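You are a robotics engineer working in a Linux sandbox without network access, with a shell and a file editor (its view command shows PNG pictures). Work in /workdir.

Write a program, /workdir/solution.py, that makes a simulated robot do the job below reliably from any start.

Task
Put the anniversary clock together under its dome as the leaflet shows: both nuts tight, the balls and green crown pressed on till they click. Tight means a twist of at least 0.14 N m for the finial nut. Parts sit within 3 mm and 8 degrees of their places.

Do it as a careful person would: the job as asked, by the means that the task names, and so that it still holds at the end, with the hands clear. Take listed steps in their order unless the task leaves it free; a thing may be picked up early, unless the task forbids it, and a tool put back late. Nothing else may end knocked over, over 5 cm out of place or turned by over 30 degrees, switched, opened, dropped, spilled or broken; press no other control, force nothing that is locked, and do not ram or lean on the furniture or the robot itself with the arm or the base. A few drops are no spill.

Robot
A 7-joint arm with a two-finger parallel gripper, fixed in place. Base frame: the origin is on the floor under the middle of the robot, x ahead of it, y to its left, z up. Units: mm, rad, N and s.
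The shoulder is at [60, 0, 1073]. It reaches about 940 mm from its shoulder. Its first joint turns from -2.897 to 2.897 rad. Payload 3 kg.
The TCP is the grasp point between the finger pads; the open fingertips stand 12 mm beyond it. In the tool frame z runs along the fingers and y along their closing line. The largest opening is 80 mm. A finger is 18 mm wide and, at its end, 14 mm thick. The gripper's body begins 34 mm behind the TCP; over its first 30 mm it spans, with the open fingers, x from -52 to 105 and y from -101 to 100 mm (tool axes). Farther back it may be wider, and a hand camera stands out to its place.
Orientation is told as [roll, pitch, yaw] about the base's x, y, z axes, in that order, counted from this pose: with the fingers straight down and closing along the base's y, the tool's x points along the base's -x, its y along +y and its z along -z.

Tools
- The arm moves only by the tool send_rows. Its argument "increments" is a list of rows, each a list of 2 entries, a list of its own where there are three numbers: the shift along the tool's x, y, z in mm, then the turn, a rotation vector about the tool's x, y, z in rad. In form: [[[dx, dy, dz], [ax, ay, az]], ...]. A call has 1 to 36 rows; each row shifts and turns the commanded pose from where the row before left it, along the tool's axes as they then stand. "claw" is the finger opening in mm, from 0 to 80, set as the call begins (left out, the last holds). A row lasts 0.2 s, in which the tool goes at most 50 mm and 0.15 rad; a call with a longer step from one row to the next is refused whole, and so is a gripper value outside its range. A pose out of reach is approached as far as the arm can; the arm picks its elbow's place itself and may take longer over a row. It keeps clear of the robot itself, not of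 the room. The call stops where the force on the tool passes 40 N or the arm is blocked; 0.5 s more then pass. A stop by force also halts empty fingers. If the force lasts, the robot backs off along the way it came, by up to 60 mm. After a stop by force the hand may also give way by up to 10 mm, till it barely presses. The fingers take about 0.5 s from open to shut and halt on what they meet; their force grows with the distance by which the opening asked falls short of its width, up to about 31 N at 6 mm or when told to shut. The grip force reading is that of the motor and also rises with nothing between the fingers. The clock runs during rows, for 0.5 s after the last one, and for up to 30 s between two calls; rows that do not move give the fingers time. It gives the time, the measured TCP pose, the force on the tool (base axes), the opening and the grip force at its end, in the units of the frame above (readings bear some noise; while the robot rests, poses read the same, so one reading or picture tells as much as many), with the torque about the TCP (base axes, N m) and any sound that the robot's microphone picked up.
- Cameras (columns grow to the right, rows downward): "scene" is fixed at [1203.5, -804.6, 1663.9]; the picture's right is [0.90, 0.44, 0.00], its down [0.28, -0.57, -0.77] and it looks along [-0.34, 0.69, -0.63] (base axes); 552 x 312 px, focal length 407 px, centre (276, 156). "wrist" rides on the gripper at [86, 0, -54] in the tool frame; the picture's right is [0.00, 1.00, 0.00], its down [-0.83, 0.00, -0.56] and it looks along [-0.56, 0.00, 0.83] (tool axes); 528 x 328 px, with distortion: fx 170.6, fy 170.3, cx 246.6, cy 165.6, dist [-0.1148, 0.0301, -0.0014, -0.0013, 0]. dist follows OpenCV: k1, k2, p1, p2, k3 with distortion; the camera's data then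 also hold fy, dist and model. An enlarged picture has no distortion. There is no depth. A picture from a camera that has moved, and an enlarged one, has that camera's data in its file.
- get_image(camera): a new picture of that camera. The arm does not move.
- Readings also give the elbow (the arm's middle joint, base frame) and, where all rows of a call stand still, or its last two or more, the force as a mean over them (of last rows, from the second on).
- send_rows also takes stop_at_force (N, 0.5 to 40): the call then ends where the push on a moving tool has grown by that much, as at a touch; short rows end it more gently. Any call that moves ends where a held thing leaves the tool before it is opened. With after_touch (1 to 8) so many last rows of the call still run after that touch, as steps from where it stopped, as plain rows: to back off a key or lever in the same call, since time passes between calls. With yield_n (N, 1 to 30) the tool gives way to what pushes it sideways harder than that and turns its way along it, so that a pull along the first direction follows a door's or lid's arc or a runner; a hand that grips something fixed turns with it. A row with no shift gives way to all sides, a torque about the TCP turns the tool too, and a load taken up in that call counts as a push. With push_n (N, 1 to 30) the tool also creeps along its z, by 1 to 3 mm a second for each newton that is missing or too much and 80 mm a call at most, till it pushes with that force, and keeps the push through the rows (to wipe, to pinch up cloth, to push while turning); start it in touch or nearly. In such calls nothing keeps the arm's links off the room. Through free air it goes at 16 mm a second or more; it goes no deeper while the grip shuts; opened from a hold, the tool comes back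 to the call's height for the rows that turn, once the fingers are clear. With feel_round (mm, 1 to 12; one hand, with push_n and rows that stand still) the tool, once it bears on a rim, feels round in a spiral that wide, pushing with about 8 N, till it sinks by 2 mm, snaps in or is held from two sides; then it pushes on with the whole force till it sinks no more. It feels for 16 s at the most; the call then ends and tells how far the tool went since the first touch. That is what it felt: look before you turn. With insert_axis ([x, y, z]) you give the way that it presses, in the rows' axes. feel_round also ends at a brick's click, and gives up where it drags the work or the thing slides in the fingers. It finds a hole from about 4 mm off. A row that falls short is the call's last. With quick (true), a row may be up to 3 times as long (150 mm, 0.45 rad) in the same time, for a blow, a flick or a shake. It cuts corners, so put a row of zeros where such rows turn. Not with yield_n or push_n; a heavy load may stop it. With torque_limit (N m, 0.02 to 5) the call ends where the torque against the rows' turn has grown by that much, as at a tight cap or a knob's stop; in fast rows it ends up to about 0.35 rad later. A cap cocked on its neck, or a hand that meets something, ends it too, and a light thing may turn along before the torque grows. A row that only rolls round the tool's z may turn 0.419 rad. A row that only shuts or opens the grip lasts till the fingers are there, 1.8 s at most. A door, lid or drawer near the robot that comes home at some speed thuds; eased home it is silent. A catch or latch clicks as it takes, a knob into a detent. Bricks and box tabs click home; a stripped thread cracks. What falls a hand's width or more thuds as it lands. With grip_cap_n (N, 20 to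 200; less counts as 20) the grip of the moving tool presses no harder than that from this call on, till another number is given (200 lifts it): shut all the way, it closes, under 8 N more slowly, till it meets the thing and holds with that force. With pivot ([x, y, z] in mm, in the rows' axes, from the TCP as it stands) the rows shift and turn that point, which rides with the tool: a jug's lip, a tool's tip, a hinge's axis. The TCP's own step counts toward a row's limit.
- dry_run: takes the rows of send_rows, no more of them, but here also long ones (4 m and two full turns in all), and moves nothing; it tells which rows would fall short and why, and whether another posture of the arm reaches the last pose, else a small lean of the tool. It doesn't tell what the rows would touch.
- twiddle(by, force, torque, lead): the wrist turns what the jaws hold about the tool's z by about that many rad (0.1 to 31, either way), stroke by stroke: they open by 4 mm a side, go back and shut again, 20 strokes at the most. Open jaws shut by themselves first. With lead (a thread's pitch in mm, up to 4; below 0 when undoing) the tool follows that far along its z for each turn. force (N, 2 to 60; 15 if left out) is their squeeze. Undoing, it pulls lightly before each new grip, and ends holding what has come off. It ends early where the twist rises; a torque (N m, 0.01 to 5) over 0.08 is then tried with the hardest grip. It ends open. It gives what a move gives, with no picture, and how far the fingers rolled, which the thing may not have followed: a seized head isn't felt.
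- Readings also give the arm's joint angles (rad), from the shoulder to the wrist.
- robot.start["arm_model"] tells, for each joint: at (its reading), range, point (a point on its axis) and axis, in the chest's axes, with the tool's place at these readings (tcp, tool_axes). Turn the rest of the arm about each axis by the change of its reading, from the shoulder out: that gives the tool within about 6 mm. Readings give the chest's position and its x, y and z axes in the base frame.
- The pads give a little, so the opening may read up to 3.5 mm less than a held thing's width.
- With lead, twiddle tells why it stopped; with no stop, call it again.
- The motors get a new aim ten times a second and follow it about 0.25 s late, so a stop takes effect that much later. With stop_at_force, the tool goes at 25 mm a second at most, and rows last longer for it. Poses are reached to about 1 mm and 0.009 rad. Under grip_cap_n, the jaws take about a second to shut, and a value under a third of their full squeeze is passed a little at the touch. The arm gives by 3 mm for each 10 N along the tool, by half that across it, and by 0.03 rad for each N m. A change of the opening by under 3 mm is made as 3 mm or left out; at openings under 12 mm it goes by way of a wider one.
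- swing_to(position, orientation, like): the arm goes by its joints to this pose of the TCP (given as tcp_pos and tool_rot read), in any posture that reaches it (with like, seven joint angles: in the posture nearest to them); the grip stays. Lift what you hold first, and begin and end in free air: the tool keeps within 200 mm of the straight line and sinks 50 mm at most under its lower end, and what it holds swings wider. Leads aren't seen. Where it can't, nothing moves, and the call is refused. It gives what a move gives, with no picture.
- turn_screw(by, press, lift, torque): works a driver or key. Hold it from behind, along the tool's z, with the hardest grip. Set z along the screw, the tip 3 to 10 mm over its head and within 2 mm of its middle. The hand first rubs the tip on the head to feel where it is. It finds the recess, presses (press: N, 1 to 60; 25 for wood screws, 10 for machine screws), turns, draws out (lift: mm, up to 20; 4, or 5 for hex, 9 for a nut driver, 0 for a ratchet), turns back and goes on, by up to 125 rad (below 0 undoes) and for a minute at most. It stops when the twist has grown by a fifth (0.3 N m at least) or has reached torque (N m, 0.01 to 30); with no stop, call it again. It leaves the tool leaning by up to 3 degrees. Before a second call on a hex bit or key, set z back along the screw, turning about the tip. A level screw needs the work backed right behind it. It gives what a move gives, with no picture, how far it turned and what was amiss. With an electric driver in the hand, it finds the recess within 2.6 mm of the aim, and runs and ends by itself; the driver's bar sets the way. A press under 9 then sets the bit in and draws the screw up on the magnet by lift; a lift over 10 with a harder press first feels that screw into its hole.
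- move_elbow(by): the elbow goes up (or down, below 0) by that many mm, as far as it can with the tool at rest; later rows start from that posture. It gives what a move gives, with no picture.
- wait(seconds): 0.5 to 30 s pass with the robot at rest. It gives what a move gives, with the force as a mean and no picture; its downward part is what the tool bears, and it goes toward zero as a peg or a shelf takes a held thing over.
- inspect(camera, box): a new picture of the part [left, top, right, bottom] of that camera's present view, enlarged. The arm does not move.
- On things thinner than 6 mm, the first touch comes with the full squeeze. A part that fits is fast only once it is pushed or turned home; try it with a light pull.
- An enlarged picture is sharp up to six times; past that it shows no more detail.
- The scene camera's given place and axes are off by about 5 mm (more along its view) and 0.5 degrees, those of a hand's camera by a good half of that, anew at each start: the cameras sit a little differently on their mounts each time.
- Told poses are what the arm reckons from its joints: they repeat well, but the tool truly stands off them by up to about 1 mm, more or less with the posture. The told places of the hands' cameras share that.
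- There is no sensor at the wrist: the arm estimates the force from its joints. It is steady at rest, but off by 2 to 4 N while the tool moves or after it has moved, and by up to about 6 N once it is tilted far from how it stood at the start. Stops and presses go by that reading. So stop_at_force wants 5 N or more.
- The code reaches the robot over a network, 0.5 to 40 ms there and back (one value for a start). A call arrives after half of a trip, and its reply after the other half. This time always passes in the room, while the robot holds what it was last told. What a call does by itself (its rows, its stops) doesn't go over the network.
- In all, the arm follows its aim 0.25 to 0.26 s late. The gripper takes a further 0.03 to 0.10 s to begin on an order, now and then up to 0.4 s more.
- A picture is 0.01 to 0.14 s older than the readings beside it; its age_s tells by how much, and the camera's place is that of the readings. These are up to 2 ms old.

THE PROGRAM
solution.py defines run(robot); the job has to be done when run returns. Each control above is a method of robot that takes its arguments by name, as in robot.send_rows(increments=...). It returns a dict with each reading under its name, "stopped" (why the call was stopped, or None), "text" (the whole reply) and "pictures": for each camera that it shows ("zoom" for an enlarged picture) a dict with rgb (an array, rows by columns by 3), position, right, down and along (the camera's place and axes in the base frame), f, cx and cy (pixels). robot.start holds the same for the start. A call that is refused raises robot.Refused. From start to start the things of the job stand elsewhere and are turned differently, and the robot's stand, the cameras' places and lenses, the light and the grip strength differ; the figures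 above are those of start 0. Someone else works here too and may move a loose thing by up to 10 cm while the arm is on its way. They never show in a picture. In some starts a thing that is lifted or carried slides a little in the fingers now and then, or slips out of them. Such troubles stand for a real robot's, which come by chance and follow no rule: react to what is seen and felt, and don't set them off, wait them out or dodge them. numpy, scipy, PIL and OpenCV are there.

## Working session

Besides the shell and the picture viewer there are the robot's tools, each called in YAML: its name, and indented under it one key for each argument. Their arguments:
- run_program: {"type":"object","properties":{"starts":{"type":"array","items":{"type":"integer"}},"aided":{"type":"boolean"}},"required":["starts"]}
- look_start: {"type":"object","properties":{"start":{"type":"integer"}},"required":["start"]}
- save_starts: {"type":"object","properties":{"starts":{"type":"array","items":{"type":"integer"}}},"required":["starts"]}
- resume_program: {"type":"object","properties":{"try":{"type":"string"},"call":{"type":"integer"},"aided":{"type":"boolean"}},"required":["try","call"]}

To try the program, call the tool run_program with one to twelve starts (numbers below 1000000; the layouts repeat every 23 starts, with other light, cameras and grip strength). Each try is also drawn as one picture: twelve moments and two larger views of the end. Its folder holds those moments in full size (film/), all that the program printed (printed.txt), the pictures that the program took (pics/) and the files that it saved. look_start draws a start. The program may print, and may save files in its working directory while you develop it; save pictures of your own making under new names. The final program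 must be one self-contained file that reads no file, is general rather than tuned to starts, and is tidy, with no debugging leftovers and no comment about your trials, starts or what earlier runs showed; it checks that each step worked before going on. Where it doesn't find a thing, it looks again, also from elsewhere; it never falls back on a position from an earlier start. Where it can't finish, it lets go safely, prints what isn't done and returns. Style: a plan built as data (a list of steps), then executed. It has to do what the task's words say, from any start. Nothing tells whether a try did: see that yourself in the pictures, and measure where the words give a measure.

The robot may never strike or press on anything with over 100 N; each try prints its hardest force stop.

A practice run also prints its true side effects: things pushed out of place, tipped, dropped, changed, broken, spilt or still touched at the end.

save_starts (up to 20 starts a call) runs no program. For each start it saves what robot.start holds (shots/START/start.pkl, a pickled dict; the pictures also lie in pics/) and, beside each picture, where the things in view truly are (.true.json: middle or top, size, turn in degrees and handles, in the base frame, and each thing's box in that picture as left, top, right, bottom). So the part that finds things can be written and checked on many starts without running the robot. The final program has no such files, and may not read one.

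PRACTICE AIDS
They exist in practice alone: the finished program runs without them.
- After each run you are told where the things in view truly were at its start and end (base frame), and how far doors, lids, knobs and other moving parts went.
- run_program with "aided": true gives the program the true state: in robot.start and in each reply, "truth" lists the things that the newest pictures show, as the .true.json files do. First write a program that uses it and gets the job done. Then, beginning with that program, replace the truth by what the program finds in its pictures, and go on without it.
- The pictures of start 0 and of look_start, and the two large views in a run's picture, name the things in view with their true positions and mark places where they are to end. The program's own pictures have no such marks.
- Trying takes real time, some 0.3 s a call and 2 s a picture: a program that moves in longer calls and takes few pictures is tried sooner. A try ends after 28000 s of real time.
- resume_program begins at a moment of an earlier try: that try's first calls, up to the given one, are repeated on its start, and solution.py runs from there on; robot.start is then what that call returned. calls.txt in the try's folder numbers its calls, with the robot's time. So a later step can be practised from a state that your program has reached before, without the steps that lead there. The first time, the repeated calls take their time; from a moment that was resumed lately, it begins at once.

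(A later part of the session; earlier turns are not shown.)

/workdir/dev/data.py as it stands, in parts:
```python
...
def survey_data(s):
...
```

```bash
cd /workdir; cat src/d_arm.py src/e_camera.py src/f_room.py
```

```text
# ---------------------------------------------------------------------------
# The arm: its joints, and moving it along paths of tool poses
# ---------------------------------------------------------------------------

STILL = [[0, 0, 0], [0, 0, 0]]


class Trouble(Exception):
    """A step did not go as it should."""


class Joints:
    """The arm's model: where the tool is for some joint angles, and the other way round."""

    MARGIN = 0.07
    STRETCHED = 0.6

    def __init__(self, start):
        model = start["arm_model"]
        chest = frame(start["chest position"], np.array(start["chest axes"]).T)
        self.zero = np.array(model["at"])
        self.points = carry(chest, model["point"])
        self.axes = unit(np.array(model["axis"]) @ chest[:3, :3].T)
        self.tool = chest @ frame(model["tcp"], Rotation.from_matrix(np.array(model["tool_axes"]).T).as_matrix())
        self.low, self.high = (np.array(model["range"]) + (self.MARGIN, -self.MARGIN)).T
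        self.low[3] = self.STRETCHED
        self.shoulder = self.points[1]

    def forward(self, angles):
        """Tool poses, and each joint's point and axis, for rows of joint angles."""
        angles = np.atleast_2d(angles)
        pose = np.tile(np.eye(4), (len(angles), 1, 1))
        points, axes = [], []
        for point, axis, angle in zip(self.points, self.axes, (angles - self.zero).T):
            points.append(pose[:, :3, :3] @ point + pose[:, :3, 3])
            axes.append(pose[:, :3, :3] @ axis)
            cross = np.cross(np.eye(3), axis)
            link = np.tile(np.eye(4), (len(angles), 1, 1))
            link[:, :3, :3] += np.sin(angle)[:, None, None] * cross + (1 - np.cos(angle))[:, None, None] * (cross @ cross)
            link[:, :3, 3] = point - link[:, :3, :3] @ point
            pose = pose @ link
        return pose @ self.tool, np.stack(points, 1), np.stack(axes, 1)

    def first_guess(self, poses):
        """Elbow-up angles that point the arm at each pose and turn the hand its way."""
        wrist = poses[:, :3, 3] - 200 * poses[:, :3, 2] - self.shoulder
        angles = np.tile([0.0, 0.3, 0.0, 1.9, 0.0, 0.94, 0.0], (len(poses), 1))
        angles[:, 0] = np.arctan2(wrist[:, 1], wrist[:, 0])
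        left = Rotation.from_matrix(self.forward(angles)[0][:, :3, :3].transpose(0, 2, 1) @ poses[:, :3, :3]).as_quat()
        middle = (self.low[6] + self.high[6]) / 2
        angles[:, 6] = (2 * np.arctan2(left[:, 2], left[:, 3]) - middle + np.pi) % (2 * np.pi) - np.pi + middle
        return angles

    def solve(self, poses, near=None):
        """Joint angles for each pose, and whether they reach it. Without near, the elbow is kept up."""
        poses = np.reshape(poses, (-1, 4, 4))
        angles = self.first_guess(poses) if near is None else np.array(np.broadcast_to(near, (len(poses), 7)), float)
        ease = np.array([1, 1, 0.1 if near is None else 0.5, 1, 1, 1, 1])
        for _ in range(40):
            angles = np.clip(angles, self.low, self.high)
            reached, points, axes = self.forward(angles)
            miss = np.c_[(poses[:, :3, 3] - reached[:, :3, 3]) / 300,
                         Rotation.from_matrix(poses[:, :3, :3] @ reached[:, :3, :3].transpose(0, 2, 1)).as_rotvec()]
            if np.abs(miss).max() < 2e-4:
                break
            slopes = np.concatenate([np.cross(axes, reached[:, None, :3, 3] - points) / 300, axes], 2) * ease[:, None]
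            step = (slopes @ np.linalg.solve(slopes.transpose(0, 2, 1) @ slopes + 4e-4 * np.eye(6), miss[..., None]))
            step = step[..., 0] * ease
            angles = angles + step / np.maximum(np.abs(step).max(1, keepdims=True) / 0.35, 1)
        return np.clip(angles, self.low, self.high), (np.abs(miss).max(1) < 2e-3) & (np.abs(angles[:, 2]) < 0.9)

    def links(self, angles):
        """Points along the forearm and wrist, each standing for a ball of LINK_RADIUS."""
        points = self.forward(angles)[1]
        elbow, wrist, flange = points[:, 3], points[:, 5], points[:, 6]
        back = flange + unit(flange - self.forward(angles)[0][:, :3, 3]) * 107
        return np.stack([elbow + (wrist - elbow) * share for share in np.linspace(0, 1, 8)] + [back], 1)


LINK_RADIUS = 70.0
LEVERS = np.array([800, 800, 600, 550, 250, 250, 120])


def joint_line(start, end, stride=12.0):
    """Postures from one to another, without the first, between which the hand goes about a stride."""
    return np.linspace(start, end, int(np.linalg.norm((end - start) * LEVERS) / stride) + 2)[1:]


def between(start, end, stride=20.0):
    """Poses along the straight way from one pose to another, without the first."""
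    shift, turn = end[:3, 3] - start[:3, 3], turn_between(start, end)
    count = max(1, int(np.ceil(max(np.linalg.norm(shift) / stride, np.linalg.norm(turn) / (0.003 * stride)))))
    return [shifted(turned(start, turn * k / count), shift * k / count) for k in range(1, count + 1)]


class Arm:
    """Sends the robot's calls and keeps its newest readings."""

    def __init__(self, robot):
        self.robot = robot
        self.joints = Joints(robot.start)
        self.take(robot.start)
        self.aim = self.pose

    def take(self, reply):
        self.reply = reply
        self.pose = frame(reply["tcp_pos"], Rotation.from_euler("xyz", reply["tool_rot"]).as_matrix() @ HAND_DOWN)
        self.angles = np.array(reply["joint angles"])
        self.opening = reply["grip_width"]
        self.force = np.array(reply.get("mean force", reply["force"]), float)
        return reply

    def call(self, tool, **arguments):
        """Use a control that leaves the arm's aim wherever the tool ends."""
        reply = self.take(getattr(self.robot, tool)(**arguments))
        self.aim = self.pose
        return reply

    def follow(self, poses, stride=45.0, rest=0, **options):
        """Move through the poses. Tells whether it came to the last one without a stop."""
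        steps = []
        for pose in poses:
            steps += between(steps[-1] if steps else self.aim, pose, stride)
        steps += [steps[-1] if steps else self.aim] * rest
        while steps:
            batch, steps = steps[:36], steps[36:]
            moves = [inverse(before) @ after for before, after in zip([self.aim] + batch, batch)]
            rows = [[move[:3, 3].tolist(), Rotation.from_matrix(move[:3, :3]).as_rotvec().tolist()] for move in moves]
            self.take(self.robot.send_rows(increments=rows, **options))
            self.aim = batch[-1]
            if self.reply["stopped"] or "out of reach" in self.reply["text"]:
                self.aim = self.pose
                return False
        return True

    def swing(self, pose, angles):
        """Go to the pose by the joints, ending in the given posture. Tells whether it came there."""
        orientation = Rotation.from_matrix(pose[:3, :3] @ HAND_DOWN).as_euler("xyz")
        try:
            self.call("swing_to", position=pose[:3, 3].tolist(), orientation=orientation.tolist(), like=angles.tolist())
        except self.robot.Refused:
            return self.follow([*self.joints.forward(joint_line(self.angles, angles, 25))[0][:-1], pose])
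        if self.reply["stopped"]:
            return False
        self.aim = pose
        return True

    def grip(self, opening, **options):
        self.follow([], rest=2, claw=float(np.clip(opening, 0, 80)), **options)


# ---------------------------------------------------------------------------
# The hand's camera
# ---------------------------------------------------------------------------

def grid(*axes):
    return np.stack(np.meshgrid(*axes, indexing="ij"), -1).reshape(-1, len(axes))


class Camera:
    """Takes pictures from the hand, and learns how the camera truly sits on its mount."""

    SMALLEST_BOX = 88

    def __init__(self, robot, arm):
        self.robot, self.arm = robot, arm
        self.lens = View(robot.start["pictures"]["wrist"])
        self.mounts = [inverse(arm.pose) @ self.lens.told]
        self.error = np.eye(4)
        self.finger_sightings = []

    @property
    def mount(self):
        """The camera's told pose in the tool's frame, as a mean over all readings."""
        mounts = np.array(self.mounts)
        return frame(mounts[:, :3, 3].mean(0), Rotation.from_matrix(mounts[:, :3, :3]).mean().as_matrix())

    def tool_in(self, view):
        return view.told @ inverse(self.mount)

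    def take(self, box=None):
        """The whole picture, or a box of it enlarged."""
        if box is None:
            picture = self.robot.get_image(camera="wrist")["pictures"]["wrist"]
        else:
            picture = self.robot.inspect(camera="wrist", box=[int(edge) for edge in box])["pictures"]["zoom"]
        view = View(picture, self.error)
        if box is None:
            self.mounts.append(inverse(self.arm.pose) @ view.told)
        tool = self.tool_in(view)
        view.screens = [(PALM, tool)] + [(finger, tool @ frame(Y * side * self.arm.opening / 2))
                                         for side, finger in FINGERS.items()]
        return view

    def pixels_from(self, tool, points):
        self.lens.pose = tool @ self.mount @ self.error
        return self.lens.project(points)

    def aimed_at(self, points, border=8):
        """An enlarged picture of the part of the view that holds these points."""
        pixels = np.clip(self.pixels_from(self.arm.pose, points), 0, self.lens.size)
        low, high = pixels.min(0) - border, pixels.max(0) + border
        form = self.lens.size / self.lens.size[0]
        size = np.minimum(form * max(((high - low) / form).max(), self.SMALLEST_BOX), self.lens.size)
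        corner = np.clip((low + high - size) / 2, 0, self.lens.size - size)
        return self.take([*corner, *(corner + size)])

    def sight_fingers(self):
        """Picture the empty fingers as they now stand."""
        for side, finger in FINGER_LINES.items():
            place = frame(Y * side * self.arm.opening / 2)
            view = self.aimed_at(carry(self.arm.pose @ place, finger.hulls[0]), 20)
            view.screens = []
            self.finger_sightings.append((view, finger, self.tool_in(view) @ place))

    def find_fingers(self):
        """A first value for the mount's error: the shift that lays the fingers' lines on their edges."""
        shifts = grid(*[np.arange(-7, 7.1, 0.5)] * 2, np.arange(-9, 9.1, 0.75))
        support = sum(edge_support(finger, pose, [view], -shifts @ view.pose[:3, :3].T, 0.3)
                      for view, finger, pose in self.finger_sightings)
        self.error = self.error @ frame(shifts[np.argmax(support)])

    def calibrate(self, base_pose=np.eye(4), base_views=()):
        """Fit the mount's error, and with it the base's pose, to the edges of the fingers and the base."""
        freedom = np.array([2, 2, 2, 0.004, 0.004, 0.004, 5, 5, 5, 0.05])
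        gone = np.r_[np.zeros(3), turn_between(np.eye(4), self.error), np.zeros(4)] / freedom
        for reach in np.repeat((1.0, 0.5, 0.25), 3):
            equations = []
            for view, shape, pose in self.finger_sightings + [(view, BASE_SHAPE, base_pose) for view in base_views]:
                view.pose, loose = view.told @ self.error, shape is BASE_SHAPE
                rows, misses, weights = edge_equations(view, shape, pose, own_outline(view, shape, pose),
                                                       reach * (2 if loose else 1), view.eye)
                spin = rows[:, 5] + np.cross(view.eye - pose[:3, 3], rows[:, :3])[:, 2]
                rows = np.c_[-rows @ np.kron(np.eye(2), view.pose[:3, :3]), loose * np.c_[rows[:, :3], spin]]
                equations.append((rows * freedom, misses, weights * (0.1 if loose else 1)))
            step = damped_step(*joined(equations), gone)
            gone, step = gone + step, step * freedom
            self.error = self.error @ frame(step[:3], step[3:6])
            base_pose = shifted(turned(base_pose, Z * step[9]), step[6:9])
        return base_pose


# ---------------------------------------------------------------------------
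# Kinds of things, the ways to hold them, and what is known to stand where
# ---------------------------------------------------------------------------

ROUND = 24


@dataclass(eq=False)
class Hold:
    """A way to hold a part: the tool's pose in the part's frame, and the part's width there."""
    pose: np.ndarray
    width: float
    cost: float = 0.0


def holds(point, width, leans, depths, spins=range(0, 360, 360 // ROUND), cost=0.0):
    """Holds across a part's axis. The hand spins about the axis and leans (degrees) about its closing line;
    the gripped point lies one of the depths beyond the TCP, the first being the best."""
    return [Hold(frame(point, Z * np.radians(spin)) @ frame(turn=Y * np.radians(lean))
                 @ frame(turn=HAND_DOWN) @ frame(-Z * depth), width, cost + 0.05 * abs(depth - depths[0]))
            for spin in spins for lean in leans for depth in depths]


@dataclass(eq=False)
class Kind:
    name: str
    shape: Shape
    count: int = 1
    turns: int = ROUND
    holds: list = field(default_factory=list)
    berth: float = 0.0


BASE = Kind("base", BASE_SHAPE, turns=2)
PENDULUM = Kind("pendulum", PENDULUM_SHAPE, turns=4, holds=holds(Z * 48, 14.7, (0, -15, 15, -30, 30, 45), (3.5,)))
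BALL = Kind("ball", BALL_SHAPE, 4, holds=holds(Z * 8.5, 19, (0, -15, 15, -25, 25, 35), (5, 7.5)))
FOOT = Kind("foot", FOOT_SHAPE, 2, holds=holds(Z * 6, 21, (0, -15, 15, -30, 30, 40), (7.5, 9.5)))
PILLAR = Kind("pillar", PILLAR_SHAPE, 2, holds=holds(Z * 53, 15.7, (0, -15, 15, -30, 30, 45, 60, -60, 90, -90), (3.5, 6)))
PLATFORM = Kind("platform", PLATFORM_SHAPE, turns=2,
                holds=holds(Z * 2, 34, (0, -15, 15, -30, 30), (11, 12.5), (0, 180)))
NUT = Kind("nut", NUT_SHAPE, 2, holds=holds(Z * 6.4, 19, (0, -90, 90), (3.5, 7))
           + holds(Z * 6.4, 19, (-75, 75, -60, 60, 45, -45), (5, 7.5), cost=1.0))
MOVEMENT = Kind("movement", MOVEMENT_SHAPE, turns=2, holds=holds(Z * 54, 32.8, (0, -15, 15, -30, 30), (3.5,), (0, 180)))
CROWN = Kind("crown", CROWN_SHAPE, holds=holds(Z * 9, 17, (0, -90, 90), (3.5, 5.5, 7))
             + holds(Z * 9, 17, (-75, 75, -60, 60, 45, -45), (5.5, 8), cost=1.0))
DOME = Kind("dome", DOME_SHAPE, berth=6, holds=holds(Z * 230, 23, (0, -15, 15, -30, 30, 45, -45, 60, -60), (3.5,)))
BOARD = Kind("board", BOARD_SHAPE, turns=2, berth=0.5)
REST = Kind("rest", REST_SHAPE, turns=2, berth=0.5)
LEAFLET = Kind("leaflet", LEAFLET_SHAPE, turns=1, berth=10)
COLUMN = Kind("robot's own column", Shape([Lathe([(100, -333), (100, 70)])], step=10.0), berth=10)


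@dataclass(eq=False)
class Thing:
    kind: Kind
    pose: np.ndarray
    built: bool = False

    @property
    def middle(self):
        return carry(self.pose, self.kind.shape.middle)

    @property
    def corners(self):
        return carry(self.pose, np.concatenate(self.kind.shape.hulls))

    @property
    def tilt(self):
        return angle_between(self.pose[:3, 2], Z)


class Room:
    """The things on the table, and the one in the hand with its pose in the tool's frame."""

    def __init__(self):
        self.table = 740.0
        self.things = []
        self.held, self.grasp = None, None

    def all(self, kind, built=None):
        return [thing for thing in self.things if thing.kind is kind and built in (None, thing.built)]

    def one(self, kind):
        return self.all(kind)[0]

    def standing(self, *without):
        return [thing for thing in self.things if thing is not self.held and thing not in without]


class Obstacles:
    """Things and the table, as something to keep clear of."""

    FAR = 25.0

    def __init__(self, things, table, berths=True):
        self.table = table
        self.things = [(thing.middle, thing.kind.shape.radius, carry(thing.pose, thing.kind.shape.skin),
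                        thing.kind.berth * berths) for thing in things]

    def clearance(self, shape, pose):
        """The least gap between the shape at this pose and the things."""
        middle, least = carry(pose, shape.middle), self.FAR
        for centre, radius, skin, berth in self.things:
            if np.linalg.norm(centre - middle) < shape.radius + radius + self.FAR:
                least = min(least, shape.outside(pose, skin, least + berth).min() - berth)
        return least

    def headroom(self, shape, poses):
        """The gap between the shape and the table at each pose, less an allowance for errors in its turn."""
        corners = np.concatenate(shape.hulls)
        heights = poses[..., 2, :3] @ corners.T + poses[..., 2, 3:] - 0.025 * np.linalg.norm(corners, axis=1)
        return heights.min(-1) - self.table

    def link_clearance(self, links):
        """The least gap between the forearm, given as points, and the table or the things."""
        least = links[..., 2].min() - self.table
        for centre, radius, skin, berth in self.things:
            near = links[np.linalg.norm(links - centre, axis=-1) < radius + LINK_RADIUS + self.FAR]
            if len(near):
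                least = min(least, cdist(near, skin[::4]).min() - berth)
        return least - LINK_RADIUS
```

```bash
cd /workdir; cat src/g_planner.py src/i_eyes.py
```

```text
# ---------------------------------------------------------------------------
# Planning: holds, viewpoints and routes
# ---------------------------------------------------------------------------

HOVER, LIFT, RETREAT, WAY_GAP = 70.0, 50.0, 50.0, 18.0


def backed(pose, by):
    return pose @ frame(-Z * by)


def raised(pose, by):
    return shifted(pose, Z * by)


def hand_at(position, yaw, pitch=0.0):
    """A tool pose; with no pitch the fingers point down and the camera looks toward yaw."""
    return frame(position, Z * yaw) @ frame(turn=Y * pitch) @ frame(turn=HAND_DOWN)


@dataclass(eq=False)
class Seat:
    """Where a part is to be let go, and from how high above that it has to come straight down."""
    pose: np.ndarray
    travel: float
    cost: float = 0.0


@dataclass(eq=False)
class Access:
    """How the hand gets at a part: its pose and opening, and the arm's posture."""
    pose: np.ndarray
    angles: np.ndarray
    opening: float
    cost: float


@dataclass(eq=False)
class Move:
    hold: Hold
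    seat: Seat
    take: Access
    put: Access


class Planner:
    def __init__(self, arm, camera, room):
        self.arm, self.joints, self.camera, self.room = arm, arm.joints, camera, room

    def obstacles(self, *without):
        column = Thing(COLUMN, frame(self.joints.shoulder))
        return Obstacles(self.room.standing(*without) + [column], self.room.table)

    def postures(self, poses):
        """For each tool pose the joint angles, and a cost that is infinite where it can't be reached."""
        flat = np.reshape(poses, (-1, 4, 4))
        _, first, back = np.unique(np.round(flat.reshape(-1, 16), 2) + 0.0, axis=0, return_index=True, return_inverse=True)
        flat = flat[first]
        angles, costs = np.zeros((len(flat), 7)), np.full(len(flat), np.inf)
        above = (Obstacles([], self.room.table).headroom(hand_shape(30), flat) > 0) & (flat[:, 2, 2] < 0.2)
        if above.any():
            angles[above], reached = self.joints.solve(flat[above])
            slack = np.minimum(angles - self.joints.low, self.joints.high - angles)[above]
            cost = (0.4 * np.arccos(np.clip(-flat[above, 2, 2], -1, 1)) + 12 * (np.maximum(0.35 - slack, 0) ** 2).sum(1)
                    + np.abs(angles[above]) @ (0, 0, 0.5, 0, 0.15, 0, 0) + np.maximum(0.3 - angles[above, 5], 0))
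            costs[above] = np.where(reached, cost, np.inf)
        return angles[back.ravel()].reshape(*np.shape(poses)[:-2], 7), costs[back.ravel()].reshape(np.shape(poses)[:-2])

    def access(self, pose, angles, width, others, part, rise):
        """Check the ways along the fingers and straight up from a hold; None where they are blocked."""
        along = [backed(pose, by) for by in (0, 15, 35, HOVER)]
        above = [raised(pose, by) for by in np.linspace(0, rise, 2 + int(rise / 30))[1:]]
        best = None
        for spare in (7.0, 3.5):
            hand = hand_shape(min(round(width + 2 * spare), 80))
            least = spare
            for obstacles, path in ((others, along + above), (part, along)):
                for step in path:
                    least = min(least, obstacles.clearance(hand, step)) if least > 0.8 else least
            if least > 0.8 and (best is None or least > best[0]):
                best = least, spare
            if least >= 3.5:
                break
        if best is None:
            return None
        ends, reached = self.joints.solve([along[-1], above[-1]], angles)
        if (not reached.all() or np.abs(ends - angles).max() > 1.0
                or others.link_clearance(self.joints.links(np.r_[ends, [angles]])) < 0):
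            return None
        return Access(pose, angles, min(width + 2 * best[1], 80), 0.25 * max(4 - best[0], 0) ** 2)

    def move(self, thing, seats, choices=None):
        """The best way to bring a thing to one of the seats; None where there is none."""
        in_hand, kind = thing is self.room.held, thing.kind
        choices = [self.room.grasp] if in_hand else choices or kind.holds
        others = self.obstacles(thing)
        grips = np.array([hold.pose for hold in choices])
        take_angles, take_costs = (np.array([self.arm.angles]), np.zeros(1)) if in_hand else self.postures(thing.pose @ grips)
        usable = np.flatnonzero(np.isfinite(take_costs))
        goals = [Seat(seat.pose @ frame(turn=Z * 2 * np.pi * k / kind.turns), seat.travel, seat.cost)
                 for seat in seats for k in range(kind.turns)]
        if not len(usable) or not goals:
            return None
        puts = np.array([goal.pose for goal in goals])[:, None] @ grips[usable]
        put_angles, costs = self.postures(puts)
        costs = (costs + (take_costs + [hold.cost for hold in choices])[usable] + [[goal.cost] for goal in goals]
                 + 0.04 * np.abs(put_angles - take_angles[usable]).sum(-1))
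        known = {}

        def checked(pose, angles, width, place, rise):
            key = (np.round(pose, 1) + 0.0).tobytes()
            if key not in known:
                known[key] = self.access(pose, angles, width, others, Obstacles([Thing(kind, place)], 0, False), rise)
            return known[key]

        best, least = None, np.inf
        for row, column in zip(*np.unravel_index(np.argsort(costs, axis=None), costs.shape)):
            if costs[row, column] >= least:
                break
            goal, index = goals[row], usable[column]
            hold = choices[index]
            take = (Access(self.arm.pose, self.arm.angles, hold.width, 0.0) if in_hand
                    else checked(thing.pose @ hold.pose, take_angles[index], hold.width, thing.pose, LIFT))
            put = take and checked(puts[row, column], put_angles[row, column], hold.width, goal.pose, goal.travel + LIFT)
            if put and costs[row, column] + take.cost + put.cost < least:
                best, least = Move(hold, goal, take, put), costs[row, column] + take.cost + put.cost
        return best

    def bodies(self):
        """The shapes that move with the tool, with their poses in its frame."""
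        hand = [(hand_shape(round(self.arm.opening)), np.eye(4))]
        return hand + ([(self.room.held.kind.shape, inverse(self.room.grasp.pose))] if self.room.held else [])

    def room_at(self, obstacles, poses, allowances=0.0, enough=0.0):
        """The least gap, plus each pose's allowance, round the hand and what it holds. It stops under enough."""
        poses = np.reshape(poses, (-1, 4, 4))
        allowances = np.broadcast_to(allowances, len(poses))
        least = min((obstacles.headroom(shape, poses @ place) + allowances).min() for shape, place in self.bodies())
        for (pose, allowance), (shape, place) in itertools.product(zip(poses, allowances), self.bodies()):
            if least >= enough:
                least = min(least, obstacles.clearance(shape, pose @ place) + allowance)
        return least

    def viewpoints(self, thing, distance, count, pitches=(0.0, -0.3, 0.3), row=-0.1):
        """Up to count tool poses, with their postures, that show the thing from directions well apart.
        row tells how far down the picture it is to appear, in focal lengths."""
        target, mount = thing.middle, self.camera.mount
        outward = heading(target - self.joints.shoulder)
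        poses = np.array([hand_at((0, 0, 0), outward + yaw, pitch)
                          for yaw in np.radians(range(0, 360, 30)) for pitch in pitches for _ in range(3)])
        ranges = distance + np.resize([0, 50, 120], len(poses))
        sights = poses[:, :3, :3] @ mount[:3, :3] @ unit([0, row, 1])
        poses[:, :3, 3] = target - sights * ranges[:, None] - poses[:, :3, :3] @ mount[:3, 3]
        angles, costs = self.postures(poses)
        costs = (0.3 * costs + (ranges - distance) / 100 + 0.05 * np.abs(angles - self.arm.angles).sum(1)
                 + np.tile(np.repeat(0.15 * np.arange(len(pitches)), 3), 12))
        dots = carry(thing.pose, thing.kind.shape.skin[::max(1, len(thing.kind.shape.skin) // 20)])
        obstacles, chosen, checked = self.obstacles(), [], set()
        while len(chosen) < count and np.isfinite(costs).any():
            index = int(np.argmin(costs))
            if index in checked:
                chosen.append((poses[index], angles[index]))
                costs = costs + 6 * np.maximum(sights @ sights[index] - 0.45, 0) ** 2
                costs[index] = np.inf
            elif (self.room_at(obstacles, poses[index], 0, WAY_GAP) < WAY_GAP
                  or obstacles.link_clearance(self.joints.links(angles[index])) < 0):
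                costs[index] = np.inf
            else:
                eye = (poses[index] @ mount)[:3, 3]
                costs[index] += 3 * np.any([other.kind.shape.hides(other.pose, dots, eye)
                                            for other in self.room.standing(thing)] or [[0]], axis=0).mean()
                checked.add(index)
        return chosen

    def route(self, goal, angles):
        """The postures at the corners of the lowest clear way from here to the goal: up, across and down."""
        ends, obstacles, shoulder = (self.arm.pose, goal), self.obstacles(), self.joints.shoulder
        tight = [max(WAY_GAP - self.room_at(obstacles, end), 0) for end in ends]
        best, widest = None, WAY_GAP / 2
        for rise, inward in itertools.product((0, 40, 90, 150, 220, 300, 380), (0, 0.6)):
            height = min(end[2, 3] for end in ends) + rise
            vias = [shifted(end, Z * max(height - end[2, 3], 0) - level(heading(end[:3, 3] - shoulder))
                            * inward * (gap(end[:3, 3], shoulder) - 550)) for end in ends]
            postures, reached = self.joints.solve(vias, [self.arm.angles, angles])
            corners = [self.arm.angles, *postures, angles]
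            way = np.concatenate([joint_line(*pair) for pair in zip(corners, corners[1:])])
            if not reached.all() or obstacles.link_clearance(self.joints.links(way[::3])) < -10:
                continue
            poses = self.joints.forward(way)[0]
            allowances = np.max([np.maximum(lack - 0.15 * np.linalg.norm((poses - end)[:, :3] * (80, 80, 80, 1), axis=(1, 2)), 0)
                                 for end, lack in zip(ends, tight)], axis=0)
            least = self.room_at(obstacles, poses, allowances, widest)
            if least > widest:
                best, widest = corners, least
            if widest > WAY_GAP - 3:
                break
        return best

    def travel(self, goal, near=None):
        """Bring the tool to a pose in free air, in a posture near the given one."""
        corners = self.route(goal, self.joints.solve(goal, near)[0][0])
        if corners is None:
            raise Trouble("there is no clear way for the arm")
        stops = [stop for start, end in zip(corners, corners[1:]) if np.linalg.norm((end - start) * LEVERS) > 8
                 for stop in joint_line(start, end, 650)][:-1] + corners[-1:]
        for pose, posture in zip([*self.joints.forward(stops)[0][:-1], goal], stops):
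            if not self.arm.swing(pose, posture):
                raise Trouble(f"the arm was stopped on its way ({self.arm.reply['stopped']})")


# ---------------------------------------------------------------------------
# Measuring things from close by
# ---------------------------------------------------------------------------

def flat_grid(reach, step, first=X, second=Y):
    steps = np.arange(-reach, reach + step / 2, step)
    return grid(steps, steps) @ np.array([first, second])


def best_match(shape, poses, views, shifts, spread):
    """The pose and shift, out of all pairs, whose lines lie best on edges; the far ones count a little less."""
    leaning = 1 - 0.05 * (shifts ** 2).sum(1) / max((shifts ** 2).sum(1).max(), 1e-9)
    support = np.array([edge_support(shape, pose, views, shifts, spread) * leaning for pose in poses])
    row, column = np.unravel_index(np.argmax(support), support.shape)
    return shifted(poses[row], shifts[column])


class Eyes:
    def __init__(self, arm, camera, room, planner):
        self.arm, self.camera, self.room, self.planner = arm, camera, room, planner

    def look_at(self, thing, border=12):
        """An enlarged picture of the thing from where the hand is."""
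        view = self.camera.aimed_at(thing.corners, border)
        if self.room.held:
            self.room.held.pose = self.camera.tool_in(view) @ inverse(self.room.grasp.pose)
        view.screens += [(other.kind.shape, other.pose) for other in self.room.things
                         if other is not thing and other.kind is not DOME]
        return view

    def look_round(self, thing, count, distance=None, **options):
        views = []
        for pose, angles in self.planner.viewpoints(thing, distance or 140 + 1.5 * thing.kind.shape.radius, count, **options):
            self.planner.travel(pose, angles)
            views.append(self.look_at(thing))
        return views

    def locate(self, thing, views, reach=6.0):
        """Fit a standing thing to the pictures. Gives the pose, and how well it agrees with them."""
        shape, pose = thing.kind.shape, thing.pose
        spins = [0] if thing.kind.turns == ROUND and thing.tilt < 0.1 else np.array([0, -1, 1, -2, 2]) * 1.2 / shape.radius
        pose = best_match(shape, [turned(pose, Z * spin, thing.middle) for spin in spins], views, flat_grid(reach, 0.5), 0.4)
        lean = 0.0 if thing.tilt < 0.05 or thing.kind is BALL else 0.03
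        pose = refine(shape, pose, views, [2, 2, 0.7, lean, lean, 0.1 * (len(spins) > 1)])
        return pose, edge_support(shape, pose, views)[0]

    def check_held(self):
        """Measure how the held part sits in the fingers. Tells how well it agrees with the picture."""
        thing = self.room.held
        thing.pose = self.arm.pose @ inverse(self.room.grasp.pose)
        view = self.look_at(thing)
        shape, tool = thing.kind.shape, self.camera.tool_in(view)
        swings = [0] if thing.kind is BALL else np.array([0, -1, 1, -2, 2, -3, 3]) * 1.2 / shape.radius
        pads = carry(tool, Z * 3.5)
        pose = best_match(shape, [turned(thing.pose, tool[:3, 1] * swing, pads) for swing in swings], [view],
                          flat_grid(4, 0.5, tool[:3, 0], tool[:3, 2]), 0.3)
        swing = 0.0 if thing.kind is BALL else 1.0
        thing.pose = refine(shape, pose, [view], [1.5, 0.2, 1.5, 0.01 * swing, 0.05 * swing, 0.01 * swing], tool[:3, :3], pads)
        self.room.grasp = Hold(inverse(thing.pose) @ tool, self.room.grasp.width)
        self.last = view
        return edge_support(shape, thing.pose, [view])[0]
```

```bash
cd /workdir; cat dev/off.py dev/aid.py dev/c2.py dev/data.py dev/m17.py dev/x1.py dev/build.sh
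```

```text
import json,glob,sys,os,pickle
from PIL import Image
for f in sorted(glob.glob('/workdir/src/[a-y]_*.py')): exec(open(f).read())
from scipy.spatial import cKDTree
np.set_printoptions(precision=2,suppress=True,linewidth=170)
def pic(run,n):
    f=glob.glob(f'/workdir/runs/{run}*/pics/{n:03d}_*.png')[0]
    d=json.load(open(f[:-4]+'.json'));d['rgb']=np.array(Image.open(f).convert('RGB'));return d
def draw(view,items,k=2,crop=None,flip=False):
    im=cv2.resize(view.rgb,None,fx=k,fy=k,interpolation=cv2.INTER_CUBIC);allp=[]
    for sh,pose in items:
        p,_=view.outline(sh,pose);px=(view.project(p)+.5)*k-.5;allp.append(px)
        for u,v in px: cv2.circle(im,(int(u*8),int(v*8)),6,(255,0,255),-1,cv2.LINE_AA,3)
    if crop is not None and len(np.concatenate(allp)):
        a=np.concatenate(allp);lo=np.maximum(a.min(0)-crop,0).astype(int);hi=(a.max(0)+crop).astype(int)
        im=im[lo[1]:hi[1],lo[0]:hi[0]]
    return im[::-1,::-1] if flip else im
def sheet(ims,out='/workdir/pics/m.png',W=1700):
    x=y=h=0;pos=[]
    for im in ims:
        if x+im.shape[1]>W and x: x=0;y+=h;h=0
        pos.append((x,y));x+=im.shape[1];h=max(h,im.shape[0])
    S=np.zeros((y+h,max(p[0]+i.shape[1] for p,i in zip(pos,ims)),3),np.uint8)
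    for (x,y),im in zip(pos,ims): S[y:y+im.shape[0],x:x+im.shape[1]]=im
    Image.fromarray(S).save(out)
def fit_params(build,x0,sig,reaches=(1.5,0.8,0.4,0.25),its=2):
    """build(x)->list of (view,shape,pose,mount)"""
    names=list(x0);x=np.array([x0[n] for n in names],float);xs=x.copy();sg=np.array([sig.get(n,sig.get('*',2.0)) for n in names])
    free=[i for i in range(len(x)) if sg[i]>0]
    B=lambda x:build(dict(zip(names,x)))
    def lines(x,occl):
        out=[]
        for v,sh,pose,m in B(x):
            v.pose=v.told@m
            p,w=v.outline(sh,pose) if occl else sh.lines(pose,v.eye)
            out.append((v,)+v.across(p,w)+(v.scale(carry(pose,sh.middle)),p))
        return out
    for reach in reaches:
      for _ in range(its):
        obs=[]
        for v,px,n,sc,p in lines(x,True):
            o,t=v.edge_offsets(px,n,max(1,reach*sc));obs.append((px+n*o[:,None],t/(1+(o/sc/max(.6*reach,.6/sc))**2)**2,p,n))
        def res(x):
            r=[]
            for (v,px,n,sc,p),(e,w,p0,n0) in zip(lines(x,False),obs):
                i=cKDTree(np.c_[p,np.abs(n)*.5]).query(np.c_[p0,np.abs(n0)*.5])[1];nn=n[i]*np.sign((n[i]*n0).sum(1))[:,None]
                r.append(((e-px[i])*nn).sum(1)/sc*np.sqrt(w))
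            return np.concatenate(r)
        r0=res(x);J=[]
        for i in free:
            h=min(sg[i]*0.02,0.05);y=x.copy();y[i]+=h;d=(res(y)-r0)/h;J.append(d*sg[i])
        J=np.array(J).T/0.3
        H=J.T@J+np.eye(len(free))
        x[free]+=sg[free]*np.linalg.solve(H,-J.T@r0/0.3-(x-xs)[free]/sg[free])
    sd=np.sqrt(np.diag(np.linalg.inv(H)))*sg[free]
    print('rms',np.sqrt((r0**2).sum()/sum(o[1].sum() for o in obs)),' '.join(f'{names[i]}={x[i]:.4g}({s:.1g})' for i,s in zip(free,sd)))
    B(x);lines(x,False)
    return dict(zip(names,x))
def mount(p): return frame([p['mx'],p['my'],p['mz']],[p['ma'],p['mb'],p['mc']])
M0=dict(mx=0,my=0,mz=0,ma=0,mb=0,mc=0);MS=dict(mx=3,my=3,mz=3,ma=.006,mb=.006,mc=.006)
def hough(views,pose,rr,zz,k=4):
    out=np.zeros((len(zz),len(rr)));ring=circle(1,90)
    for v in views:
        F=v.edge_field(0.7)
        for i,z in enumerate(zz):
            P=np.concatenate([ring[None]*rr[:,None,None],np.full((len(rr),90,1),z)],2).reshape(-1,3)
            Wd=np.tile(np.c_[-ring[:,1],ring[:,0],np.zeros(90)],(len(rr),1))
            px,n=v.across(carry(pose,P),Wd@pose[:3,:3].T)
            s=(sample(F,px)*np.c_[n[:,0]**2-n[:,1]**2,2*n[:,0]*n[:,1]]).sum(1)*v.shows(px)
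            out[i]+=np.maximum(s,0).reshape(len(rr),90).mean(1)
    return out
def side(view,pose,rmax,z0,z1,k=12,grid=5):
    """picture resampled on the plane through the lathe axis that faces the eye"""
    ax=pose[:3,2];e=unit(np.cross(ax,view.eye-pose[:3,3]))
    r,z=np.meshgrid(np.arange(-rmax,rmax,1/k),np.arange(z1,z0,-1/k))
    im=sample(view.rgb,view.project(pose[:3,3]+r[...,None]*e+z[...,None]*ax)).copy()
    im=(255*(im/255.)**.7).astype(np.uint8)
    for g in np.arange(-200,300,grid):
        if -rmax<=g<rmax: im[::4,int(round((g+rmax)*k))]=(0,255,255)
        if z0<g<=z1: im[int(round((z1-g)*k)),::4]=(0,255,255);cv2.putText(im,str(g),(0,int((z1-g)*k)),0,.35,(255,255,0))
    return im
def load(run): return pickle.load(open(glob.glob(f'/workdir/runs/{run}/log.pkl')[0],'rb'))
class Fake: pass
def truth_pose(t,shape):
    R=Rotation.from_euler('ZY',[t['yaw'],t['tilt']],degrees=True).as_matrix()
    return frame(np.array(t['centre'])-R@shape.middle,R)
def fake_camera(D):
    r=Fake();r.start=D['start'];arm=Arm(r);cam=Camera(r,arm)
    cam.mounts+=[inverse(d['T'])@View(d).told for d in D['log'] if 'wide' in d['tag']]
    for d in D['log']:
        if d['tag']=='finger':
            v=View(d)
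            for side,f in FINGER_LINES.items():
                pose=cam.tool_in(v)@frame(Y*side*d['g']/2)
                if v.shows(v.project(carry(pose,f.middle))): cam.finger_sightings.append((View(d),f,pose))
    return cam
exec(open('/workdir/dev/aid.py').read())

NAMES={'clock base':BASE,'pendulum':PENDULUM,'pillar foot':FOOT,'clock pillar':PILLAR,'clock platform':PLATFORM,'clock movement':MOVEMENT,'glass dome':DOME,'pendulum ball':BALL,'finial nut':NUT,'clock crown':CROWN,'clock parts board':BOARD,'platform rest':REST,'clock leaflet':LEAFLET}
def true_things(truth):
    out=[]
    for t in {(t['name'],tuple(t['centre'])):t for t in truth}.values():
        k=NAMES[t['name']];R=Rotation.from_euler('ZY',[t['yaw'],t['tilt']],degrees=True).as_matrix()
        pose=frame(np.array(t['centre'])-R@np.array([0,0,t['size'][2]/2]),R)
        if t['tilt']==0: pose[2,3]=t['foot_top_z'][0]
        if k is LEAFLET: pose=frame(t['centre'],Z*np.radians(t['yaw']))@frame(-k.shape.middle)
        out.append(Thing(k,pose))
    return out
class Traced:
    """dev: logs each call to trace.txt"""
    def __init__(s,robot):
        s.r=robot;s.start=robot.start;s.Refused=robot.Refused;s.f=open('trace.txt','w');s.n=0
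        if 'wrist' not in s.start.get('pictures',{}): s.start=dict(s.start,pictures=robot.get_image(camera='wrist')['pictures'])
    def __getattr__(s,name):
        def call(**k):
            s.n+=1
            try: r=getattr(s.r,name)(**k)
            except s.Refused as e:
                s.f.write(f'{s.n} {name} REFUSED {e}\n');s.f.flush();raise
            a={x:(len(y) if x=='increments' else np.round(y,2).tolist() if isinstance(y,(list,float)) else y) for x,y in k.items()}
            skip=('clock','tcp_pos','tool_rot','force:','wrist_torque','grip_','joint','elbow','chest','stops so far','mean force')
            extra=[l[:230] for l in r['text'].split('\n') if not l.startswith(skip)] if 'tcp_pos' in r else ''
            s.f.write(f"{s.n} {name} {a} -> {r.get('clock','')} {r.get('tcp_pos','')} {r.get('tool_rot','')} F{r.get('force','')} w{r.get('grip_width','')} q{r.get('joint angles','')} {extra}\n");s.f.flush()
            return r
        return call

def run(robot):
    x=X1(robot);arm,cam,room,pl,eyes=x.arm,x.cam,x.room,x.pl,x.eyes;log=[]
    truth={(t['name'],tuple(t['centre'])):t for t in robot.start['truth']}
    class Rec:
        Refused=robot.Refused
        def get_image(s,**k): return s.keep(x.robot.get_image(**k))
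        def inspect(s,**k): return s.keep(x.robot.inspect(**k))
        def keep(s,r):
            p=list(r['pictures'].values())[0];log.append(dict(p,T=arm.pose.copy(),tag=s.tag,g=arm.opening,q=arm.angles,truth=r.get('truth',[])))
            if s.tag in('wide','tile'):
                for t in r.get('truth',[]): truth[(t['name'],tuple(t['centre']))]=t
            return r
    rec=cam.robot=Rec()
    v=View(robot.start['pictures']['scene'])
    az=np.radians(np.arange(-170,171,2));r=np.arange(350,901,25)
    P=np.stack([60+np.cos(az)[:,None]*r,np.sin(az)[:,None]*r,np.full((len(az),len(r)),740)],-1)
    px=v.project(P);t=sample(v.tones,px)[...,1];ok=v.shows(px)
    k=((t<np.percentile(v.tones[...,1],8)+0.13)&ok).mean(1)>0.25
    lo,hi=az[k].min()+0.2,az[k].max()-0.2
    A=np.linspace(lo,hi,int(np.ceil((hi-lo)/0.45))+1)
    here=heading(arm.pose[:3,3]-(60,0,0))
    if abs(here-A[-1])<abs(here-A[0]): A=A[::-1]
    up=arm.pose.copy();up[2,3]=1130;arm.follow([up])
    try:
      for i,a in enumerate(A):
        g=hand_at(level(a)*585+(60,0,1130),a,0.3);assert arm.swing(g,arm.joints.solve(g)[0][0])
        rec.tag='wide';cam.take();rec.tag='tile'
        for u in (47,247):
            for w in (0,120): cam.take([u,w,u+200,w+124])
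        if i==1:
            rec.tag='finger';cam.sight_fingers();arm.grip(24);cam.sight_fingers();arm.grip(80)
      cam.find_fingers();cam.calibrate()
      room.things=true_things(truth.values())
      b=room.one(BASE);rec.tag='base';V=eyes.look_round(b,3,260)
      b.pose,sup=eyes.locate(b,V);b.pose=cam.calibrate(b.pose,V)
      for i,b in enumerate(room.all(BALL)):
        if False:
            rec.tag=f'low{i}';eyes.look_round(b,4,240,pitches=(-0.12,-0.35),row=0.45)
            rec.tag=f'top{i}';eyes.look_round(b,1)
    except Exception as e: print('ERR',repr(e))
    pickle.dump(dict(log=log,truth=list(truth.values()),start={k:v for k,v in robot.start.items()},error=cam.error,base=room.one(BASE).pose if room.things else None),open('log.pkl','wb'))
    print(np.degrees(A).round(),len(truth),len(log))
exec(open('/workdir/dev/off.py').read())
def survey_data(s):
    D=load(f'02[789]_start{s}')
    tiles=[View(d,D['error']) for d in D['log'] if d['tag']=='tile']
    T={(t['name'],tuple(t['centre'])):t for t in D['start']['truth']}
    for d in D['log']:
        if d['tag'] in('wide','tile'):
            for t in d['truth']: T[(t['name'],tuple(t['centre']))]=t
    return D,tiles,list(T.values())
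exec(open('/workdir/dev/data.py').read())
import warnings;warnings.simplefilter('ignore')
ims=[]
for s in map(int,sys.argv[1:]):
    D,tiles,T=survey_data(s)
    b=[t for t in T if t['name']=='clock base'][0]['centre'];a=heading(np.mean([t['centre'] for t in T],0)-(60,0,0))
    u,w=np.meshgrid(np.arange(750,-750,-2.),np.arange(1080,130,-2.))
    P=np.array([60,0,746.])+w[...,None]*level(a)+u[...,None]*level(a+np.pi/2)
    st=[]
    for v in tiles:
        px=v.project(P);im=sample(v.rgb,px).astype(np.float32);im[~v.shows(px)]=np.nan;st.append(im)
    m=np.nan_to_num(np.nanmedian(st,0)).astype(np.uint8);ims.append(m)
sheet(ims,W=1500)

import pickle
from PIL import Image
np.set_printoptions(precision=2,suppress=True,linewidth=170)
def draw(view,items,k=1):
    im=view.rgb.copy()
    for sh,pose in items:
        p,_=view.outline(sh,pose);px=view.project(p)
        for u,v in px: cv2.circle(im,(int(u*8),int(v*8)),5,(255,0,255),-1,cv2.LINE_AA,3)
    return im[::-1,::-1]
def err(a,b): 
    return np.r_[a[:3,3]-b[:3,3],np.degrees(turn_between(b,a))]
class X1:
    def __init__(s,robot):
        robot=Traced(robot);s.robot=robot;s.arm=Arm(robot);s.cam=Camera(robot,s.arm);s.room=Room();s.pl=Planner(s.arm,s.cam,s.room);s.eyes=Eyes(s.arm,s.cam,s.room,s.pl);s.n=0
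    def save(s,view,th,tag):
        s.n+=1;Image.fromarray(draw(view,[(th.kind.shape,th.pose)])).save(f'o{s.n:03d}_{th.kind.name}_{tag}.png')
    def truth(s,name):
        r=s.robot.get_image(camera='wrist')
        print('   truth',[(t['centre'],t['yaw'],t['tilt'],t['foot_top_z']) for t in r['truth'] if NAMES[t['name']] is name])
    def begin(s):
        arm,cam,room=s.arm,s.cam,s.room
        T=list(s.robot.start['truth']);b=[t for t in T if t['name']=='clock base'][0]['centre']
        up=arm.pose.copy();up[2,3]=1130;arm.follow([up])
        a=heading(np.array(b)-(60,0,0));P=hand_at(level(a)*560+(60,0,1130),a,0.2);arm.swing(P,arm.joints.solve(P)[0][0])
        T+=s.robot.get_image(camera='scene')['truth']+s.robot.get_image(camera='wrist')['truth']
        if abs(b[0]-580)<2: T+=[dict(name='clock parts board',centre=[401,441,749],yaw=-90,tilt=0,size=[220,110,19],foot_top_z=[740,759]),dict(name='platform rest',centre=[370,10,749],yaw=-90,tilt=0,size=[0,0,18],foot_top_z=[740,758]),dict(name='clock leaflet',centre=[836,184,873],yaw=-88,tilt=0,size=[0,0,0],foot_top_z=[740,758])]
        room.things=true_things(T);print(len(room.things))
        cam.sight_fingers();arm.grip(24);cam.sight_fingers();cam.find_fingers();cam.calibrate()
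        b=room.one(BASE);V=s.eyes.look_round(b,3,260)
        b.pose,sup=s.eyes.locate(b,V);b.pose=cam.calibrate(b.pose,V);b.built=True
        dz=b.pose[2,3]-740;room.table=b.pose[2,3]
        for t in room.things:
            if t is not b: t.pose=raised(t.pose,dz)
        print('cal',cam.error[:3,3],turn_between(np.eye(4),cam.error)*1000,b.pose[:3,3],sup)
    def tell(s,tag,goal=None):
        r=s.arm.reply;print('  ',tag,'stop',str(r['stopped'])[:55],'F',s.arm.force,'w',r['grip_width'],r['grip_force'],'' if goal is None else err(s.arm.pose,goal),{k:v for k,v in r.items() if 'heard' in k})
    def pick(s,th,seats,choices=None,measure=True):
        arm,room,pl,eyes=s.arm,s.room,s.pl,s.eyes
        V=[]
        if measure:
            V=eyes.look_round(th,1);old=th.pose;th.pose,sup=eyes.locate(th,V);print(th.kind.name,'seen',err(th.pose,old),round(sup,2))
        m=pl.move(th,seats,choices);s.move=m
        arm.grip(m.take.opening);pl.travel(backed(m.take.pose,HOVER),m.take.angles)
        v=eyes.look_at(th);old=th.pose;th.pose,sup=eyes.locate(th,[v]+V,3);print('   hover',err(th.pose,old),round(sup,2),'tilt',np.degrees(angle_between(m.take.pose[:3,2],-Z)).round());s.save(v,th,'hover')
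        if sup<0.3: print('LOST?');s.truth(th.kind)
        g=th.pose@m.hold.pose
        arm.follow([backed(g,25)],20);arm.follow([g],5,stop_at_force=10);s.tell('at',g)
        arm.grip(0);s.tell('shut',g)
        room.held,room.grasp=th,Hold(inverse(th.pose)@arm.pose,m.hold.width);th.built=False
        arm.follow([raised(arm.aim,LIFT)],12);s.tell('lifted')
        old=room.grasp.pose;sup=eyes.check_held();print('   held',err(inverse(room.grasp.pose),inverse(old)),inverse(room.grasp.pose)[:3,3],round(sup,2));s.save(eyes.last,th,'held')
    def hover(s,carrier,seats_of):
        arm,room,pl,eyes=s.arm,s.room,s.pl,s.eyes;th=room.held
        m=s.move;rel=inverse(carrier.pose)@m.seat.pose
        pl.travel(raised(m.seat.pose@room.grasp.pose,m.seat.travel+35),m.put.angles)
        old=room.grasp.pose;sup=eyes.check_held();print('   held',err(inverse(room.grasp.pose),inverse(old)),round(sup,2))
        v=eyes.look_at(carrier);old=carrier.pose;carrier.pose,sup=eyes.locate(carrier,[v],3);print('   carrier',err(carrier.pose,old),round(sup,2));s.save(v,carrier,'carrier')
        s.seat=carrier.pose@rel;s.goal=s.seat@room.grasp.pose
        arm.follow([raised(s.goal,m.seat.travel+3)],10);s.tell('above',raised(s.goal,m.seat.travel+3))
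    def down(s,to,stride=2,force=10):
        s.arm.follow([raised(s.goal,to)],stride,stop_at_force=force);s.tell(f'down {to}',s.goal)
        extra=[l for l in s.arm.reply['text'].split('\n') if 'click' in l or 'sound' in l or 'hear' in l]
        if extra: print(extra)
    def release(s,back=RETREAT):
        arm,room=s.arm,s.room;th=room.held
        arm.grip(s.move.put.opening);room.held=None;th.pose=s.seat;th.built=True
        arm.follow([backed(arm.aim,back)],15);s.tell('back')
        v=s.eyes.look_at(th);p,sup=s.eyes.locate(th,[v],2);print('   after',err(p,th.pose),round(sup,2));s.save(v,th,'after');s.truth(th.kind)
#!/bin/bash
# build.sh [extra files]: concatenates src into solution.py
cd /workdir; cat src/[a-z]_*.py "$@" > solution.py; python3 -m py_compile solution.py
```

```bash
cd /workdir; python3 dev/m17.py 49 60 && python3 - <<'E'
exec(open('/workdir/dev/data.py').read())
D,tiles,T=survey_data(49)
for t in T: print({k:v for k,v in t.items() if k not in('box',)})
print(len(tiles),tiles[0].size,tiles[0].focal,[d['tag'] for d in D['log']])
print(D['log'][0]['T'][:3,3],tiles[0].eye)
E
```

```text
{'name': 'clock base', 'centre': [493.0, 502.0, 801.0], 'size': [164.0, 164.0, 121.0], 'yaw': -47.0, 'tilt': 0, 'foot_top_z': [740.0, 861.0]}
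{'name': 'pendulum', 'centre': [378.0, 645.0, 769.0], 'size': [64.0, 64.0, 58.0], 'yaw': 44.0, 'tilt': 0, 'foot_top_z': [740.0, 798.0]}
{'name': 'pillar foot', 'centre': [354.0, 776.0, 746.0], 'size': [21.0, 21.0, 12.0], 'yaw': -17.0, 'tilt': 0, 'foot_top_z': [740.0, 752.0]}
{'name': 'clock pillar', 'centre': [144.0, 563.0, 771.0], 'size': [16.0, 16.0, 62.0], 'yaw': 100.0, 'tilt': 0, 'foot_top_z': [740.0, 802.0]}
{'name': 'pillar foot', 'centre': [424.0, 717.0, 746.0], 'size': [21.0, 21.0, 12.0], 'yaw': -48.0, 'tilt': 0, 'foot_top_z': [740.0, 752.0]}
{'name': 'clock pillar', 'centre': [132.0, 699.0, 747.0], 'size': [16.0, 16.0, 62.0], 'yaw': -138.0, 'tilt': 90, 'foot_top_z': [737.0, 758.0]}
{'name': 'clock platform', 'centre': [568.0, 172.0, 751.0], 'size': [120.0, 34.0, 14.0], 'yaw': 63.0, 'tilt': 13, 'foot_top_z': [740.0, 761.0]}
{'name': 'clock movement', 'centre': [589.0, 398.0, 781.0], 'size': [64.0, 33.0, 82.0], 'yaw': -37.0, 'tilt': 0, 'foot_top_z': [740.0, 822.0]}
{'name': 'glass dome', 'centre': [818.0, 239.0, 860.0], 'size': [140.0, 140.0, 240.0], 'yaw': -120.0, 'tilt': 0, 'foot_top_z': [740.0, 980.0]}
{'name': 'pendulum ball', 'centre': [178.0, 496.0, 749.0], 'size': [19.0, 19.0, 18.0], 'yaw': -154.0, 'tilt': 0, 'foot_top_z': [740.0, 758.0]}
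{'name': 'pendulum ball', 'centre': [352.0, 378.0, 749.0], 'size': [19.0, 19.0, 18.0], 'yaw': 128.0, 'tilt': 0, 'foot_top_z': [740.0, 758.0]}
{'name': 'pendulum ball', 'centre': [260.0, 521.0, 760.0], 'size': [19.0, 19.0, 18.0], 'yaw': 25.0, 'tilt': 0, 'foot_top_z': [751.0, 769.0]}
{'name': 'pendulum ball', 'centre': [181.0, 723.0, 749.0], 'size': [19.0, 19.0, 18.0], 'yaw': -44.0, 'tilt': 0, 'foot_top_z': [740.0, 758.0]}
{'name': 'finial nut', 'centre': [347.0, 452.0, 749.0], 'size': [19.0, 19.0, 30.0], 'yaw': 32.0, 'tilt': 90, 'foot_top_z': [740.0, 759.0]}
{'name': 'finial nut', 'centre': [690.0, 440.0, 749.0], 'size': [19.0, 19.0, 30.0], 'yaw': -14.0, 'tilt': 90, 'foot_top_z': [740.0, 759.0]}
{'name': 'clock crown', 'centre': [566.0, 613.0, 748.0], 'size': [17.0, 17.0, 31.0], 'yaw': -146.0, 'tilt': 97, 'foot_top_z': [738.0, 758.0]}
16 [528 328] [393.7 393.7] ['wide', 'tile', 'tile', 'tile', 'tile', 'wide', 'tile', 'tile', 'tile', 'tile', 'finger', 'finger', 'finger', 'finger', 'wide', 'tile', 'tile', 'tile', 'tile', 'wide', 'tile', 'tile', 'tile', 'tile', 'base', 'base', 'base']
[ 176.1  573.3 1129.8] [ 164.78  506.28 1212.55]
```

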